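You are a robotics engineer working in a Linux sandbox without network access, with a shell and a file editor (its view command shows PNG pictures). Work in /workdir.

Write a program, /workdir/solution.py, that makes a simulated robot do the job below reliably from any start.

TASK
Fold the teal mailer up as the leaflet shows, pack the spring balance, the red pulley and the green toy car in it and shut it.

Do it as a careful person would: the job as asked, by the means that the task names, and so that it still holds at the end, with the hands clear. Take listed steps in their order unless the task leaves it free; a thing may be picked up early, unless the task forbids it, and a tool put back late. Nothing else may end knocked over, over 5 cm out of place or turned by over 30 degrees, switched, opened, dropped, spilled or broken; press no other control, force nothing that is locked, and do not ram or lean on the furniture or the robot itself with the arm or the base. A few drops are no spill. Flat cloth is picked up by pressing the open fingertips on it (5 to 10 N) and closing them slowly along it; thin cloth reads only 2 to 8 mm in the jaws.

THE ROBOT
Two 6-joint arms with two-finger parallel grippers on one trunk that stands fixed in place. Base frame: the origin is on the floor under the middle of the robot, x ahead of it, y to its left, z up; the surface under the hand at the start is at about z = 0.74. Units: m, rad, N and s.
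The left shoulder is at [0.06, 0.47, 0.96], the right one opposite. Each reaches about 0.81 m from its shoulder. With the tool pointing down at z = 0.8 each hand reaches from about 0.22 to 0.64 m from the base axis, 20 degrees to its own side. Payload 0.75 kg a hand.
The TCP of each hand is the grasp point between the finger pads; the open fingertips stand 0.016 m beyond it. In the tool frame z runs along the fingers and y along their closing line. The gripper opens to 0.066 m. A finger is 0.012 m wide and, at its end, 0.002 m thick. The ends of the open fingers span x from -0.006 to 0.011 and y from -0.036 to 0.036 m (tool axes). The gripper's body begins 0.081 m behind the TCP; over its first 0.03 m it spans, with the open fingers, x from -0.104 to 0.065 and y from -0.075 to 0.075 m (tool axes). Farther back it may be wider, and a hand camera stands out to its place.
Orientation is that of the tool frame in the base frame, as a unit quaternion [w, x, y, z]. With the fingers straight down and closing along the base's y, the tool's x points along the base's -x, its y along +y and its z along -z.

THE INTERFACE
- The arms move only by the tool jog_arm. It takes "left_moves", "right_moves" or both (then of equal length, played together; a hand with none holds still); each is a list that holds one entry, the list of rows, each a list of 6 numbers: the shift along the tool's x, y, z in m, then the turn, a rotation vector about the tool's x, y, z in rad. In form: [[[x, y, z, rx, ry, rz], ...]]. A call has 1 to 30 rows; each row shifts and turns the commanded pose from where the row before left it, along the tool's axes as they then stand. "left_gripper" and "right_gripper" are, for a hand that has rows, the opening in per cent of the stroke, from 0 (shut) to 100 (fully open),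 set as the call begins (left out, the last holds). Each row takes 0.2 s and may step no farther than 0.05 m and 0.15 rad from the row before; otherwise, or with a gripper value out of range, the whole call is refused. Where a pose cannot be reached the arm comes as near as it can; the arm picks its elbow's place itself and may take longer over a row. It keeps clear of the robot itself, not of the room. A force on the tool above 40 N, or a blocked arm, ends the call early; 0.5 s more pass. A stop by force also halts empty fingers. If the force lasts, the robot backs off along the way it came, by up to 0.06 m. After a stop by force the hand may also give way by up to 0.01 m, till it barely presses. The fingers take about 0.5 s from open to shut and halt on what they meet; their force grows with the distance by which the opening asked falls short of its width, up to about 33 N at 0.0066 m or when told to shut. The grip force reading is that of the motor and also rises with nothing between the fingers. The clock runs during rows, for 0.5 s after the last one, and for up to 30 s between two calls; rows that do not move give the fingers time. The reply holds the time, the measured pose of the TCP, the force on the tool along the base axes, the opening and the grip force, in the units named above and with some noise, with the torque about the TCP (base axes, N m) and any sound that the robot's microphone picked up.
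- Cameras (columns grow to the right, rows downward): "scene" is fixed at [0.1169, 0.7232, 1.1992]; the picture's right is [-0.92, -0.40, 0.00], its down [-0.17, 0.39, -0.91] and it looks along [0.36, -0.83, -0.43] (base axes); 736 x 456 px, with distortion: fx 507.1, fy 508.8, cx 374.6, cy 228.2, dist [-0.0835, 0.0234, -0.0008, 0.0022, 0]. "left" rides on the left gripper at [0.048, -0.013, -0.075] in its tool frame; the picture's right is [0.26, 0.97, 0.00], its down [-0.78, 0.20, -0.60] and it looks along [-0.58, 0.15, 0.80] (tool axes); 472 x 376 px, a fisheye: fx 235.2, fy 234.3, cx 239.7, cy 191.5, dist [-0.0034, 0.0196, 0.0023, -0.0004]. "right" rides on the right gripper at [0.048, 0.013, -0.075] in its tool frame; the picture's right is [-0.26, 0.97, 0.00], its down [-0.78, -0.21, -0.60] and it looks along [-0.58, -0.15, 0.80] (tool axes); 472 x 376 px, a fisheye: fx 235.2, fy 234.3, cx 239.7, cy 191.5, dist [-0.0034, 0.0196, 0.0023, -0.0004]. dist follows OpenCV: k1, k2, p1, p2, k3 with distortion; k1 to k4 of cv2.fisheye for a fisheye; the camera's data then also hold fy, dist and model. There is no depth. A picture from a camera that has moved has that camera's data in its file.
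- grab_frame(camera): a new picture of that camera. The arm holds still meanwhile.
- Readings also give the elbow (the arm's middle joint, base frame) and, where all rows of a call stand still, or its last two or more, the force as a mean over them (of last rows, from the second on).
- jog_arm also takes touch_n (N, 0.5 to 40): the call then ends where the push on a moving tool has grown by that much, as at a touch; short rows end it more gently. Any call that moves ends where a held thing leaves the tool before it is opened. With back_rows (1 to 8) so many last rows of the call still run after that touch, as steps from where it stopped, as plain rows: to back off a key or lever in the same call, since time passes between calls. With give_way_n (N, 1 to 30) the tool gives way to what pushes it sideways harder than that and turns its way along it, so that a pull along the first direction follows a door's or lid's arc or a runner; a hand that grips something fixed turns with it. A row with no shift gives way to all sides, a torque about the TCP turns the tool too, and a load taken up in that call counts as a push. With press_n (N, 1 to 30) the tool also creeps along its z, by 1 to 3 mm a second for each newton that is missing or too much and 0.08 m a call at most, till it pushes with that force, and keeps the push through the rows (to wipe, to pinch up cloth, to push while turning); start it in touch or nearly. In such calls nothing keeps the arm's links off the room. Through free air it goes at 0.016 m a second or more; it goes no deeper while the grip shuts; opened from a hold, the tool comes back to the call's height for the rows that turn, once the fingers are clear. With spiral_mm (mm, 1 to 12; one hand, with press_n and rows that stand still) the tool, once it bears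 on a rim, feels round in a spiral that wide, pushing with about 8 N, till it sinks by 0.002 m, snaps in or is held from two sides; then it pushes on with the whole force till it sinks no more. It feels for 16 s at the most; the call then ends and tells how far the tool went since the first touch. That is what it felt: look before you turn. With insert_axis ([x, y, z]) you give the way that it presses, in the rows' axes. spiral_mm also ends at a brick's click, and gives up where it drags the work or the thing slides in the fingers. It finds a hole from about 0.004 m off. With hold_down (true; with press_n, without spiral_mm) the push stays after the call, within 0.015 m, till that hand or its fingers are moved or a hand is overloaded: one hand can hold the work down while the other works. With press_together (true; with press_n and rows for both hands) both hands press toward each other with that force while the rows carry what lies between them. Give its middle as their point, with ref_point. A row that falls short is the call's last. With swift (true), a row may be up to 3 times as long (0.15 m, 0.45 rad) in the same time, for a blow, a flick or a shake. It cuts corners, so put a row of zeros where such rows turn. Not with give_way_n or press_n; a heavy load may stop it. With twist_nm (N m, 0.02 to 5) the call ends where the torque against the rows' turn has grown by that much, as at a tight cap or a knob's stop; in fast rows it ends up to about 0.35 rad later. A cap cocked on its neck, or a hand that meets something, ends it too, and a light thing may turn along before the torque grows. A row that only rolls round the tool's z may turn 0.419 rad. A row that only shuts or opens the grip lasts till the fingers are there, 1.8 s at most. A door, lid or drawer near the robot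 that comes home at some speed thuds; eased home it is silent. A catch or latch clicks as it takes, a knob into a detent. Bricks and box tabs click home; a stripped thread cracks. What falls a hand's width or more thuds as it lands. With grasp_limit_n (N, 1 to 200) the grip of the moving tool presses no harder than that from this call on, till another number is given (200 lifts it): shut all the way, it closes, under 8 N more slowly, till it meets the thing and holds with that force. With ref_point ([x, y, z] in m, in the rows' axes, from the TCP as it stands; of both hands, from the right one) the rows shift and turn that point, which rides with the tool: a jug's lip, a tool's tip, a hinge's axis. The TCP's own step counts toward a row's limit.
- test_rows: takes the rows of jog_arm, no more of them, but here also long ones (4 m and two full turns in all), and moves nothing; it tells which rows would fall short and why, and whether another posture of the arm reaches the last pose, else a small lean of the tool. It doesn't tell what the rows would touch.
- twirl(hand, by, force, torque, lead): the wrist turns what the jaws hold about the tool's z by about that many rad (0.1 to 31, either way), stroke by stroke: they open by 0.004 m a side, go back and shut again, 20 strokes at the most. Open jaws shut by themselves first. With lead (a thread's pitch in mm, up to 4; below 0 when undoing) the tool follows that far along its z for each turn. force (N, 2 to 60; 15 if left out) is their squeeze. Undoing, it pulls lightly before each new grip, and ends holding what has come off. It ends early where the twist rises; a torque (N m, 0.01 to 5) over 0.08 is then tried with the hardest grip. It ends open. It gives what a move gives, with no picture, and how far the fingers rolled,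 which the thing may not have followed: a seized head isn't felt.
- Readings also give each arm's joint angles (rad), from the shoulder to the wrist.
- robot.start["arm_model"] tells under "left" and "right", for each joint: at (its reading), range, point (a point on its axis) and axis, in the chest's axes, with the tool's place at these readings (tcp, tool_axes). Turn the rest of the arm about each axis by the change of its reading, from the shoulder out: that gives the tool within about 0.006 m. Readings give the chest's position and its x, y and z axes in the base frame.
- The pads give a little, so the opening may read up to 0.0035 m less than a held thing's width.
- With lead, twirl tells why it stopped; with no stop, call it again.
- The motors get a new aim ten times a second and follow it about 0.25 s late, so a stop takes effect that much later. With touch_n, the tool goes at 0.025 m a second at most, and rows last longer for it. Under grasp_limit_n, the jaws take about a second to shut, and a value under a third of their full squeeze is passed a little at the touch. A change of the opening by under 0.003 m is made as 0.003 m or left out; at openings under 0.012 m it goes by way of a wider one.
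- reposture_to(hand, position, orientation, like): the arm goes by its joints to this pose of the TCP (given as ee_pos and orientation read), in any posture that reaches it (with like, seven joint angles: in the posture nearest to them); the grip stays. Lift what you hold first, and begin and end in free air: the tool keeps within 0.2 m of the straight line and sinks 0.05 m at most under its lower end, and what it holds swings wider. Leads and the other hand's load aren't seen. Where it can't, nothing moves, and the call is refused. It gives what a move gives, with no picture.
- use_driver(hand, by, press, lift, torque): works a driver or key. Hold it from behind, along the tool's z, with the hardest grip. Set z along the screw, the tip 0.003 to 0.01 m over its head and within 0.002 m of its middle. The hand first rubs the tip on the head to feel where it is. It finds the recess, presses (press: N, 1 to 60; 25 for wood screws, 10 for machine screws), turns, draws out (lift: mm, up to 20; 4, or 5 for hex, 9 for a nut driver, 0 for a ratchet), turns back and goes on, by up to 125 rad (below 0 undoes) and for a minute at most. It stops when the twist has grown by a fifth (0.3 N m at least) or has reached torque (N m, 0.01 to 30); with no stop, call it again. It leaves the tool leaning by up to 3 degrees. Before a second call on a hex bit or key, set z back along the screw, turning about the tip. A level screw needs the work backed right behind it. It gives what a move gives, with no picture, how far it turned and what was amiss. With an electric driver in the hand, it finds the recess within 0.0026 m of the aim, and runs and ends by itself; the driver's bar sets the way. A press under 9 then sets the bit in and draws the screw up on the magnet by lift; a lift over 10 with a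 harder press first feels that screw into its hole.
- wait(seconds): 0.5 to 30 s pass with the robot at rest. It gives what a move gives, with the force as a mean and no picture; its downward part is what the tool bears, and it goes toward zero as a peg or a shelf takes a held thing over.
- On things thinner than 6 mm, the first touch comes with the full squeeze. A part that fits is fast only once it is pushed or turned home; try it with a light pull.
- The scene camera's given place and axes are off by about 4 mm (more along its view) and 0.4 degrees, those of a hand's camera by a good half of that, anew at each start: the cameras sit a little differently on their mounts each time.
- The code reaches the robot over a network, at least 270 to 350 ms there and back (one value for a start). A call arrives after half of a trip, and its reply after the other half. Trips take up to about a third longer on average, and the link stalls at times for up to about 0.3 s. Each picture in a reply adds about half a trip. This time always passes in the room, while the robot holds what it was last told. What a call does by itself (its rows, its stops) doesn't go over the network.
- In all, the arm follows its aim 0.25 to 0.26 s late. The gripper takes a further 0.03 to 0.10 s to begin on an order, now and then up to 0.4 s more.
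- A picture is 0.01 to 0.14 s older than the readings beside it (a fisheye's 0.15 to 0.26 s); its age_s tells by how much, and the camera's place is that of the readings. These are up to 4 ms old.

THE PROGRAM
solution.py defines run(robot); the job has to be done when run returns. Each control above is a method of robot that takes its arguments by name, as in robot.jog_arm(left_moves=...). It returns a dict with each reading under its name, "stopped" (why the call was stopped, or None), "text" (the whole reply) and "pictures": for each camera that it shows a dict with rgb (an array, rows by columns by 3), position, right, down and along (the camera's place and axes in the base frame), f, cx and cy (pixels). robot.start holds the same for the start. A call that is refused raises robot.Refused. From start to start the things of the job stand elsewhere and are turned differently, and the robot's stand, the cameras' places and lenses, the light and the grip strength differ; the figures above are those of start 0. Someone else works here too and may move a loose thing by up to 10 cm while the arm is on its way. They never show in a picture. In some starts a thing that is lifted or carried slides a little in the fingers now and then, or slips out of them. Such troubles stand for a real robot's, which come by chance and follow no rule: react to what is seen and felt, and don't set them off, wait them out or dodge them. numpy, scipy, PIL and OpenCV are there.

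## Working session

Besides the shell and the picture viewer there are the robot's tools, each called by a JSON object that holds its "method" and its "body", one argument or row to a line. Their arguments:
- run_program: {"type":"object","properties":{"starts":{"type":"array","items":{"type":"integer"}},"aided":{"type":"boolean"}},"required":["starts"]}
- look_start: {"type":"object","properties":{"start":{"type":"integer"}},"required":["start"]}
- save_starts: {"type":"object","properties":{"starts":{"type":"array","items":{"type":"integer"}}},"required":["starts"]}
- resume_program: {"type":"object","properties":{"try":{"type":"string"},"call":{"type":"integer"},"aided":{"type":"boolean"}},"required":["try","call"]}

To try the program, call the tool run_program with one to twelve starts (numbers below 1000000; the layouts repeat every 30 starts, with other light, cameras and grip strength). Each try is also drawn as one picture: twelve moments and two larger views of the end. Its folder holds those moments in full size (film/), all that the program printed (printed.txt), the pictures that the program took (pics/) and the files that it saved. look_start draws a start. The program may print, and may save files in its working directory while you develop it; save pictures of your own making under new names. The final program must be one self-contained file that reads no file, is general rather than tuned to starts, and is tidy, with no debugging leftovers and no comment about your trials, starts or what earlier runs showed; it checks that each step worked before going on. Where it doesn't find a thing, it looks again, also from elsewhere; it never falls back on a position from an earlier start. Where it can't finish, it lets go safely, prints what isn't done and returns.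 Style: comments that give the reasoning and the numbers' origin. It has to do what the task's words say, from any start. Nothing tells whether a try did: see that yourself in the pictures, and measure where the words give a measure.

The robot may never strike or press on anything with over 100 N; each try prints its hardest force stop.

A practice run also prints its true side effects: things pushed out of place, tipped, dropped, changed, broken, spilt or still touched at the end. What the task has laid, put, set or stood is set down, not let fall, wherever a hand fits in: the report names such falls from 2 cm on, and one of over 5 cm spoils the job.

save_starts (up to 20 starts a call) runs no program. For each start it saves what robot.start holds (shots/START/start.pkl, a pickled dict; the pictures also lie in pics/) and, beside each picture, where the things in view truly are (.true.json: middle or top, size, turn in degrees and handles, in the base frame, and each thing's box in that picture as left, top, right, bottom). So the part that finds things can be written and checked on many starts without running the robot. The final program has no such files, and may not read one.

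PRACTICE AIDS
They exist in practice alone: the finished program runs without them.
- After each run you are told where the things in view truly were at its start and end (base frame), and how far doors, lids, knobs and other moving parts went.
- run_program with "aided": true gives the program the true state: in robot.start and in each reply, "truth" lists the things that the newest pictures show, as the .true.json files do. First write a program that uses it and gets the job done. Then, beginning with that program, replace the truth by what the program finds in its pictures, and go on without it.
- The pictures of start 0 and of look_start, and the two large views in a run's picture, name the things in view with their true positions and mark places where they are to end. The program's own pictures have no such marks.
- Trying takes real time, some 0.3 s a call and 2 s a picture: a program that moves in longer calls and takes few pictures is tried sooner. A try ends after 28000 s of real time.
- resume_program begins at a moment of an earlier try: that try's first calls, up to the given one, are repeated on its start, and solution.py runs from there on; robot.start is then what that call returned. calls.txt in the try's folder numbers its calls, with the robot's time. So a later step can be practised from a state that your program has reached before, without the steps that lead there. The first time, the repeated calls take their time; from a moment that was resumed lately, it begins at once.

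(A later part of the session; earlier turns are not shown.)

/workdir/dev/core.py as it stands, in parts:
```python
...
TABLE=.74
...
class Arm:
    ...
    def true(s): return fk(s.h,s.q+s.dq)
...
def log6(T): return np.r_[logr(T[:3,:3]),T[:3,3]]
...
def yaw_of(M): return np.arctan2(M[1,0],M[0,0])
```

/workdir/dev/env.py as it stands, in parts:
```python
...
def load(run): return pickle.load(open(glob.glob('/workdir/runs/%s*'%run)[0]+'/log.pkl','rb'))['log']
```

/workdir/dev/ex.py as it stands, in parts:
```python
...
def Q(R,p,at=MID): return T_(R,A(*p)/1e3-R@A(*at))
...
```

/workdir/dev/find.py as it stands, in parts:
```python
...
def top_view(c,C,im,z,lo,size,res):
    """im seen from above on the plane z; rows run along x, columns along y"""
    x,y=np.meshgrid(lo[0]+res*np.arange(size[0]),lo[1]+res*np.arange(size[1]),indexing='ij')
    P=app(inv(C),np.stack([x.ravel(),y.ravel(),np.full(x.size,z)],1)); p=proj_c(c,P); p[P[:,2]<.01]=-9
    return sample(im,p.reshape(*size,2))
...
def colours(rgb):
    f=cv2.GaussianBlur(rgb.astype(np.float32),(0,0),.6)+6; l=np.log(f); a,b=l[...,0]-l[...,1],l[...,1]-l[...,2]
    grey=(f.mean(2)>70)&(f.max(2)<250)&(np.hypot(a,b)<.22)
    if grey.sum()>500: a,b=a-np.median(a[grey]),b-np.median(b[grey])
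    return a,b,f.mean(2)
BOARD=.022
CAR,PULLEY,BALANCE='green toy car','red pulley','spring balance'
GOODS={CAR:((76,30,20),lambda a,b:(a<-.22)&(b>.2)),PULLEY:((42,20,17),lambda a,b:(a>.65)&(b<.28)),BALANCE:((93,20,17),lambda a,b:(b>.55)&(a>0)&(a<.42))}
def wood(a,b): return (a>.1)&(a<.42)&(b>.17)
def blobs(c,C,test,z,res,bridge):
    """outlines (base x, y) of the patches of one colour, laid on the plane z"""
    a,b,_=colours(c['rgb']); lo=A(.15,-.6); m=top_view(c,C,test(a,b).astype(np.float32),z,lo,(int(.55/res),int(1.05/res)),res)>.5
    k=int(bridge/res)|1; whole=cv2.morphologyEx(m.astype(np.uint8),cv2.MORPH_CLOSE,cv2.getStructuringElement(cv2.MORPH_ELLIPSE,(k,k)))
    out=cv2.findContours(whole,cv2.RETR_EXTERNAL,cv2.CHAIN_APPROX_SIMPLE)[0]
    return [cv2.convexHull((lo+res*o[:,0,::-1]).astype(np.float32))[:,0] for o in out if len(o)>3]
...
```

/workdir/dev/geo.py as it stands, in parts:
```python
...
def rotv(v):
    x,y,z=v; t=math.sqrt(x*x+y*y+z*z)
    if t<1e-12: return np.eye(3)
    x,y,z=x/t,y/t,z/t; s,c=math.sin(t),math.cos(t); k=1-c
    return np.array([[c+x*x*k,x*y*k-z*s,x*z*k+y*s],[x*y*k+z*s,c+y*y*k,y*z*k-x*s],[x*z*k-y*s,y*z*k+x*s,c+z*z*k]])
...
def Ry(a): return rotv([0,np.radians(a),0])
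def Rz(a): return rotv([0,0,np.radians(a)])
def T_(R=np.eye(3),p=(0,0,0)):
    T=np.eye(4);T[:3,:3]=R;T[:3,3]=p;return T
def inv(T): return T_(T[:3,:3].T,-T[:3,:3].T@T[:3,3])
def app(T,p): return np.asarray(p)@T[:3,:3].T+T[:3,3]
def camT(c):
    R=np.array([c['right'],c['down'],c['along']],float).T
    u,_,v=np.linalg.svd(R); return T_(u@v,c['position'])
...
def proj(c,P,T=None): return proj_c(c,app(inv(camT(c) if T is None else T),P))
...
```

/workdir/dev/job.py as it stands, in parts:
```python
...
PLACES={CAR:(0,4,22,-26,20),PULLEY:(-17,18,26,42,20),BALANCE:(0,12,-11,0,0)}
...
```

View /workdir/dev/z.png

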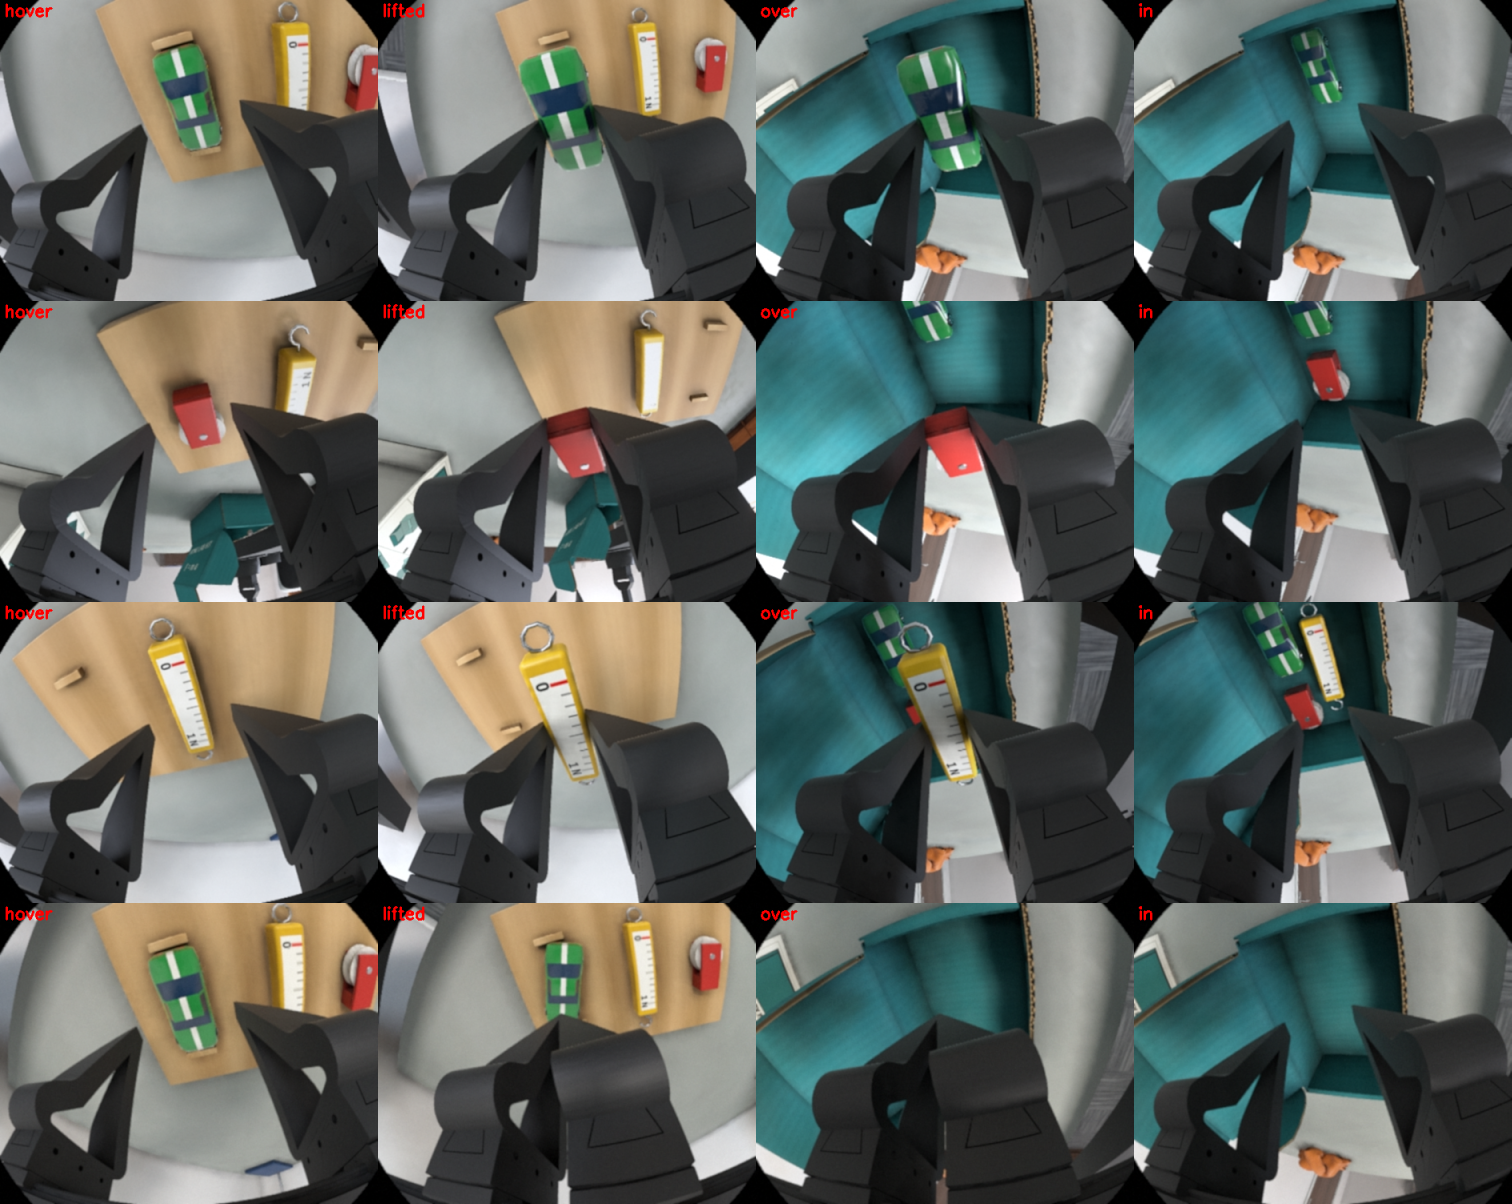

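```bash
cd /workdir && python3 - <<'E'
import re
s=open('dev/find.py').read()
a=s.index('def blobs'); 
s=s[:a]+'''def blobs(c,C,test,S,reach,res,bridge):
    """outlines of the patches of one colour, laid on the plane z=0 of frame S, within reach of its origin"""
    a,b,_=colours(c['rgb']); n=int(2*reach/res); m=top_view(c,inv(S)@C,test(a,b).astype(np.float32),0,(-reach,-reach),(n,n),res)>.5
    k=int(bridge/res)|1; whole=cv2.morphologyEx(m.astype(np.uint8),cv2.MORPH_CLOSE,cv2.getStructuringElement(cv2.MORPH_ELLIPSE,(k,k)))
    out=cv2.findContours(whole,cv2.RETR_EXTERNAL,cv2.CHAIN_APPROX_SIMPLE)[0]
    return [cv2.convexHull((res*o[:,0,::-1]-reach).astype(np.float32))[:,0] for o in out if len(o)>3]
def rectangle(hull):
    """pose (x along the long side), length and width in mm"""
    p=cv2.boxPoints(cv2.minAreaRect(hull*1e3)).astype(float); e=sorted((p[1]-p[0],p[2]-p[1]),key=np.linalg.norm)
    return T_(rotv([0,0,np.arctan2(e[1][1],e[1][0])]),(*p.mean(0)/1e3,0)),np.linalg.norm(e[1]),np.linalg.norm(e[0])
DESK=T_(p=(.42,-.15,TABLE+BOARD))
def find_board(c,C):
    o=max(blobs(c,C,wood,DESK,.35,.002,.004),key=cv2.contourArea,default=None)
    if o is not None and cv2.contourArea(o)>.01: P,l,w=rectangle(o); return DESK@P,l,w
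def find_good(c,C,name,S,reach):
    """pose of the thing's foot on the plane of frame S, or None"""
    (length,width,height),test=GOODS[name]; best,least=None,45
    for o in blobs(c,C,test,S@T_(p=(0,0,height/2e3)),reach,.001,.022):
        P,l,w=rectangle(o); miss=np.hypot(l-length,w-width)
        if l>.5*length and miss<least: best,least=S@P,miss
    if best is not None and name==PULLEY:
        red=top_view(c,inv(best)@C,colours(c['rgb'])[0],height/1e3,(-.015,-.004),(31,9),.001)
        if np.nanmean(red[:13])<np.nanmean(red[-13:]): best=best@T_(Rz(180))
    return best
'''
open('dev/find.py','w').write(s)
E
cat > dev/a.py <<'E'
exec(open('/workdir/dev/env.py').read())
for run in('060_start8','060_start9','060_start26'):
    L=load(run); P=[r for r in L if 'pic' in r and r['tag'] in('goods','hover','lifted','over','in')]; D=pickle.loads(pickle.load(open('/workdir/runs/%s/log.pkl'%run,'rb'))['states']['flaps'])['D']
    for i,r in enumerate(P):
        name=list(GOODS)[i//6]; t=[t for t in r['truth'] if name in t['name']]
        if i%6==0: print(run,name,t and {k:v for k,v in t[0].items() if k in('size',)})
        if not t: print(' ',r['tag'],'no truth'); continue
        t=t[0]; Tt=D@T_(Rz(t['yaw']),t['centre']); c=r['pic']; C=r['T']
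        if r['tag'] in('lifted','over'):
            along,lean=PLACES[name][:2]; tool=C@inv(c['X']); out=[]
            for flip in(0,180):
                S=tool@inv(Q(Ry(lean)@np.diag([1.,-1,-1])@Rz(flip),(-along,0,6))); E=find_good(c,C,name,S,.08); out.append(None if E is None else log6(inv(S)@E)[[3,4,2]]*[1e3,1e3,57.3])
            print(' ',r['tag'],out); continue
        S=r['M']@T_(p=(0,0,.003)) if r['tag']=='in' else DESK; E=find_good(c,C,name,S,.1 if r['tag']=='in' else .4)
        print(' ',r['tag'],None if E is None else (log6(inv(Tt)@E)[[3,4,2]]*[1e3,1e3,57.3]).round(1), (app(inv(r['M']),Tt[:3,3])*1e3).round() if r['tag']=='in' else '')
E
python3 dev/a.py
```

```text
060_start8 green toy car {'size': [0.076, 0.03, 0.016]}
  goods [ 1.1 -1.   0. ] 
  goods [ 0.3 -1.2  0.6] 
  hover [-0.3 -1.9  0.9] 
  lifted [array([ 4.5, -0. ,  0. ]), array([-5.5, -0.5,  0. ])]
  over [array([3. , 0.5, 0. ]), array([-4., -1.,  0.])]
  in [   1.7    0.7 -178.2] [ 25. -35.  15.]
060_start8 red pulley {'size': [0.051, 0.034, 0.017]}
  goods [  5.6   1.6 179.7] 
  goods [   5.1    1.2 -179.1] 
  hover [ -0.2   0.2 179.7] 
  lifted [array([  -7.581,    1.604, -179.008]), array([30.536, -0.64 ,  1.79 ])]
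  over [array([  -4.336,    0.877, -177.   ]), array([29., -1.,  0.])]
  in [  -2.6    0.  -179.4] [24. 46. 11.]
060_start8 spring balance {'size': [0.119, 0.02, 0.017]}
  goods [0.2 0.5 0.5] 
  goods [-0.6  0.4  0.3] 
  hover [ 1.7 -1.3  0.2] 
  lifted [array([-3.,  1.,  0.]), array([-4.439, -2.498,  1.736])]
  over [array([-4. ,  1.5,  0. ]), array([-3.495, -2.684,  1.508])]
  in [1.5 1.1 0.1] [-9.  1. 11.]
060_start9 green toy car {'size': [0.076, 0.03, 0.016]}
  goods [-2.5 -2.3  0.5] 
  goods [-3.  -1.8 -0.2] 
  hover [-4.1 -1.1  0.3] 
  lifted [array([ 24.721,  -3.415, -16.929]), array([-23.846,   3.455, -16.261])]
  over [None, None]
  in None [   4. -411.   34.]
060_start9 red pulley {'size': [0.051, 0.034, 0.017]}
  goods [   2.8   -0.4 -178.7] 
  goods [  2.8  -1.3 178.6] 
  hover [17.3  0.7 87.3] 
  lifted [array([20.   ,  3.5  , 90.007]), array([ 16.   ,  -3.   , -90.007])]
  over [array([  -2.84 ,    3.985, -177.411]), array([28. , -3.5,  0. ])]
  in [ -2.1   2.9 179.8] [27. 47. 11.]
060_start9 spring balance {'size': [0.119, 0.02, 0.017]}
  goods [-3.1 -1.9  0.3] 
  goods [-3.5 -1.4  0.1] 
  hover [-2.1 -1.5  0. ] 
  lifted [array([-0.5,  3. ,  0. ]), array([-5.469, -4.571,  1.637])]
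  over [array([1.5, 2. , 0. ]), array([-6.75 , -3.492,  1.909])]
  in [  0.3   1.  179.8] [-9.  1. 11.]
060_start26 green toy car {'size': [0.076, 0.03, 0.016]}
  goods [ 1.6 -3.8  0.5] 
  goods [ 0.4 -2.6  0.3] 
  hover [-1.2 -2.2  0.9] 
  lifted [array([-1.,  2.,  0.]), array([-0.5, -2.5,  0. ])]
  over [array([-1.5,  2. ,  0. ]), array([-0.5, -2.5,  0. ])]
  in [ -2.4  -1.5 179. ] [ 23. -29.  15.]
060_start26 red pulley {'size': [0.051, 0.034, 0.017]}
  goods [   6.2   -2.1 -179.2] 
  goods [   6.6   -2.6 -177.3] 
  hover [   2.4   -1.7 -179.2] 
  lifted [array([ -5.889,   3.96 , 178.581]), array([29.5, -3. ,  0. ])]
  over [array([ -6.   ,   4.5  , 180.013]), array([29.5, -4. ,  0. ])]
  in [  -3.4    0.7 -178.1] [29. 50. 11.]
060_start26 spring balance {'size': [0.119, 0.02, 0.017]}
  goods [ 0.3 -2.5  0.2] 
  goods [ 0.5 -2.3  0.3] 
  hover [-4.7 -1.3  0.6] 
  lifted [array([-6.5,  3.5,  0. ]), array([-1.483, -4.573,  1.685])]
  over [array([-6.5,  3.5,  0. ]), array([-1.965, -5.388,  1.061])]
  in [ -7.1  -0.5 179.9] [-8. -3. 11.]
```

```bash
cd /workdir && cat > dev/a.py <<'E'
exec(open('/workdir/dev/env.py').read())
ims=[]
for run in('060_start9','060_start26'):
    L=load(run); P=[r for r in L if 'pic' in r and r['tag'] in('goods','hover','lifted','over','in')][8:12]
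    for r in P:
        im=r['pic']['rgb'][...,::-1].copy(); a,b,_=colours(r['pic']['rgb']); m=GOODS[PULLEY][1](a,b).astype(np.uint8)
        cv2.drawContours(im,cv2.findContours(m,cv2.RETR_LIST,cv2.CHAIN_APPROX_NONE)[0],-1,(255,255,0),1); ims.append(im[40:260,120:380])
cv2.imwrite('/workdir/dev/z.png',np.vstack([np.hstack(ims[i:i+4]) for i in range(0,8,4)]))
E
python3 dev/a.py
```

```text
(no output)
```

View /workdir/dev/z.png

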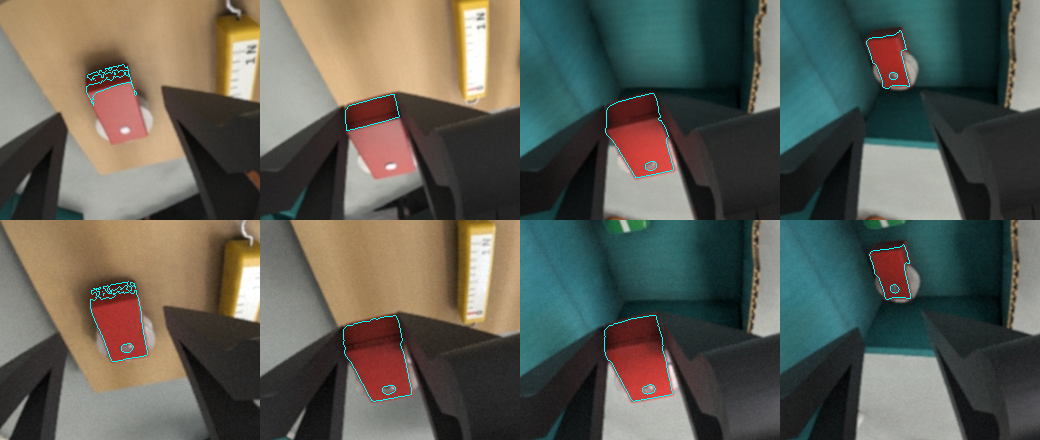

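```bash
cd /workdir && cat > dev/b.py <<'E'
exec(open('/workdir/dev/env.py').read())
tests={'old':GOODS[PULLEY][1],'new':lambda a,b:a-2*np.maximum(b,0)>.25,'new2':lambda a,b:a-2*np.maximum(b,0)>.35}
for k,f in tests.items():
  GOODS[PULLEY]=(GOODS[PULLEY][0],f); print(k)
  for run in('060_start8','060_start9','060_start26'):
    L=load(run); P=[r for r in L if 'pic' in r and r['tag'] in('goods','hover','lifted','over','in')][6:12]; D=pickle.loads(pickle.load(open('/workdir/runs/%s/log.pkl'%run,'rb'))['states']['flaps'])['D']; o=[]
    for r in P:
        t=[t for t in r['truth'] if PULLEY in t['name']][0]; Tt=D@T_(Rz(t['yaw']+180),t['centre'])
        if r['tag'] in('lifted','over'): continue
        S=r['M']@T_(p=(0,0,.003)) if r['tag']=='in' else DESK; E=find_good(r['pic'],r['T'],PULLEY,S,.1 if r['tag']=='in' else .4)
        o.append(None if E is None else (log6(inv(Tt)@E)[[3,4,2]]*[1e3,1e3,57.3]).round(0))
    print('  ',*o)
  n=0;bad=[]
  for i in range(30):
    st=pickle.load(open('/workdir/shots/%d/start.pkl'%i,'rb')); c=dict(st['pictures']['right']); tr=json.load(open(glob.glob('/workdir/shots/%d/pics/*right.true.json'%i)[0])); tr=tr if isinstance(tr,list) else tr.get('things',tr)
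    t=[t for t in tr if PULLEY in t['name']]; E=find_good(c,camT(c),PULLEY,DESK,.4)
    if not t: bad+=[(i,'ghost')]*(E is not None); continue
    if E is None or np.linalg.norm(E[:2,3]-t[0]['centre'][:2])>.045 or abs((np.degrees(yaw_of(E))-t[0]['yaw'])%360-180)>12: bad.append((i,E is None))
    n+=1
  print(n,bad)
E
python3 dev/b.py
```

```text
old
   [-6. -2. -0.] [-5. -1.  1.] [ 0. -0. -0.] [ 3. -0.  1.]
   [-3.  0.  1.] [-3.  1. -1.] [-17.  -1. -93.] [ 2. -3. -0.]
   [-6.  2.  1.] [-7.  3.  3.] [-2.  2.  1.] [ 3. -1.  2.]
30 [(8, False), (11, False), (14, False), (23, False), (24, False), (26, False)]
new
   [-4. -2. -2.] [-4. -1.  0.] [ 1.  1. -0.] [ 2. -1. -3.]
   [-2. -0. -5.] [-2.  1.  0.] [ 3. -1. -1.] [ 2. -2. -0.]
   [-5.  1. -3.] [-6.  2. -1.] [-2.  2.  0.] [ 3. -1.  2.]
30 [(8, False), (11, False), (14, False), (23, False), (24, False), (26, False)]
new2
   [-4. -2. -2.] [-5. -1.  1.] [1. 1. 0.] [ 3.  0. -0.]
   [-2. -0. -4.] [-2.  2. -1.] [ 2. -1.  0.] [ 2. -3. -3.]
   [-5.  1.  0.] [-6.  3. -0.] [-2.  2.  0.] [ 3. -1.  2.]
30 [(8, False), (14, False), (23, False), (24, False), (26, False)]
```

```bash
cd /workdir && cat > dev/b.py <<'E'
exec(open('/workdir/dev/env.py').read())
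GOODS[PULLEY]=(GOODS[PULLEY][0],lambda a,b:a-2*np.maximum(b,0)>.33); ims=[]
for i in (8,11,14,23,24,26):
    st=pickle.load(open('/workdir/shots/%d/start.pkl'%i,'rb')); c=dict(st['pictures']['right']); tr=json.load(open(glob.glob('/workdir/shots/%d/pics/*right.true.json'%i)[0])); tr=tr if isinstance(tr,list) else tr.get('things',tr)
    t=[t for t in tr if PULLEY in t['name']][0]; E=find_good(c,camT(c),PULLEY,DESK,.4); print(i,(E[:2,3]-t['centre'][:2])*1e3,(np.degrees(yaw_of(E))-t['yaw'])%360-180)
    p=proj(c,E[:3,3])[0].astype(int); im=c['rgb'][...,::-1].copy(); a,b,_=colours(c['rgb']); m=GOODS[PULLEY][1](a,b).astype(np.uint8)
    im=cv2.resize(cv2.getRectSubPix(im,(50,50),tuple(p.astype(float))),None,fx=4,fy=4); m=cv2.resize(cv2.getRectSubPix(m,(50,50),tuple(p.astype(float))),None,fx=4,fy=4,interpolation=0)
    cv2.drawContours(im,cv2.findContours(m,cv2.RETR_LIST,cv2.CHAIN_APPROX_NONE)[0],-1,(255,255,0),1); ims.append(im)
cv2.imwrite('/workdir/dev/z.png',np.hstack(ims))
E
python3 dev/b.py
```

```text
8 [ -6.818 -17.769] 171.49855765868176
11 [-26.43   8.99] -7.13010783543578
14 [-1.552 -0.379] -87.80141107016372
23 [ 8.3 -9.9] -18.67639926941311
24 [ -9.95 -19.15] -96.56505117707799
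26 [ 31.754 -38.031] 0.12503374719196358
```

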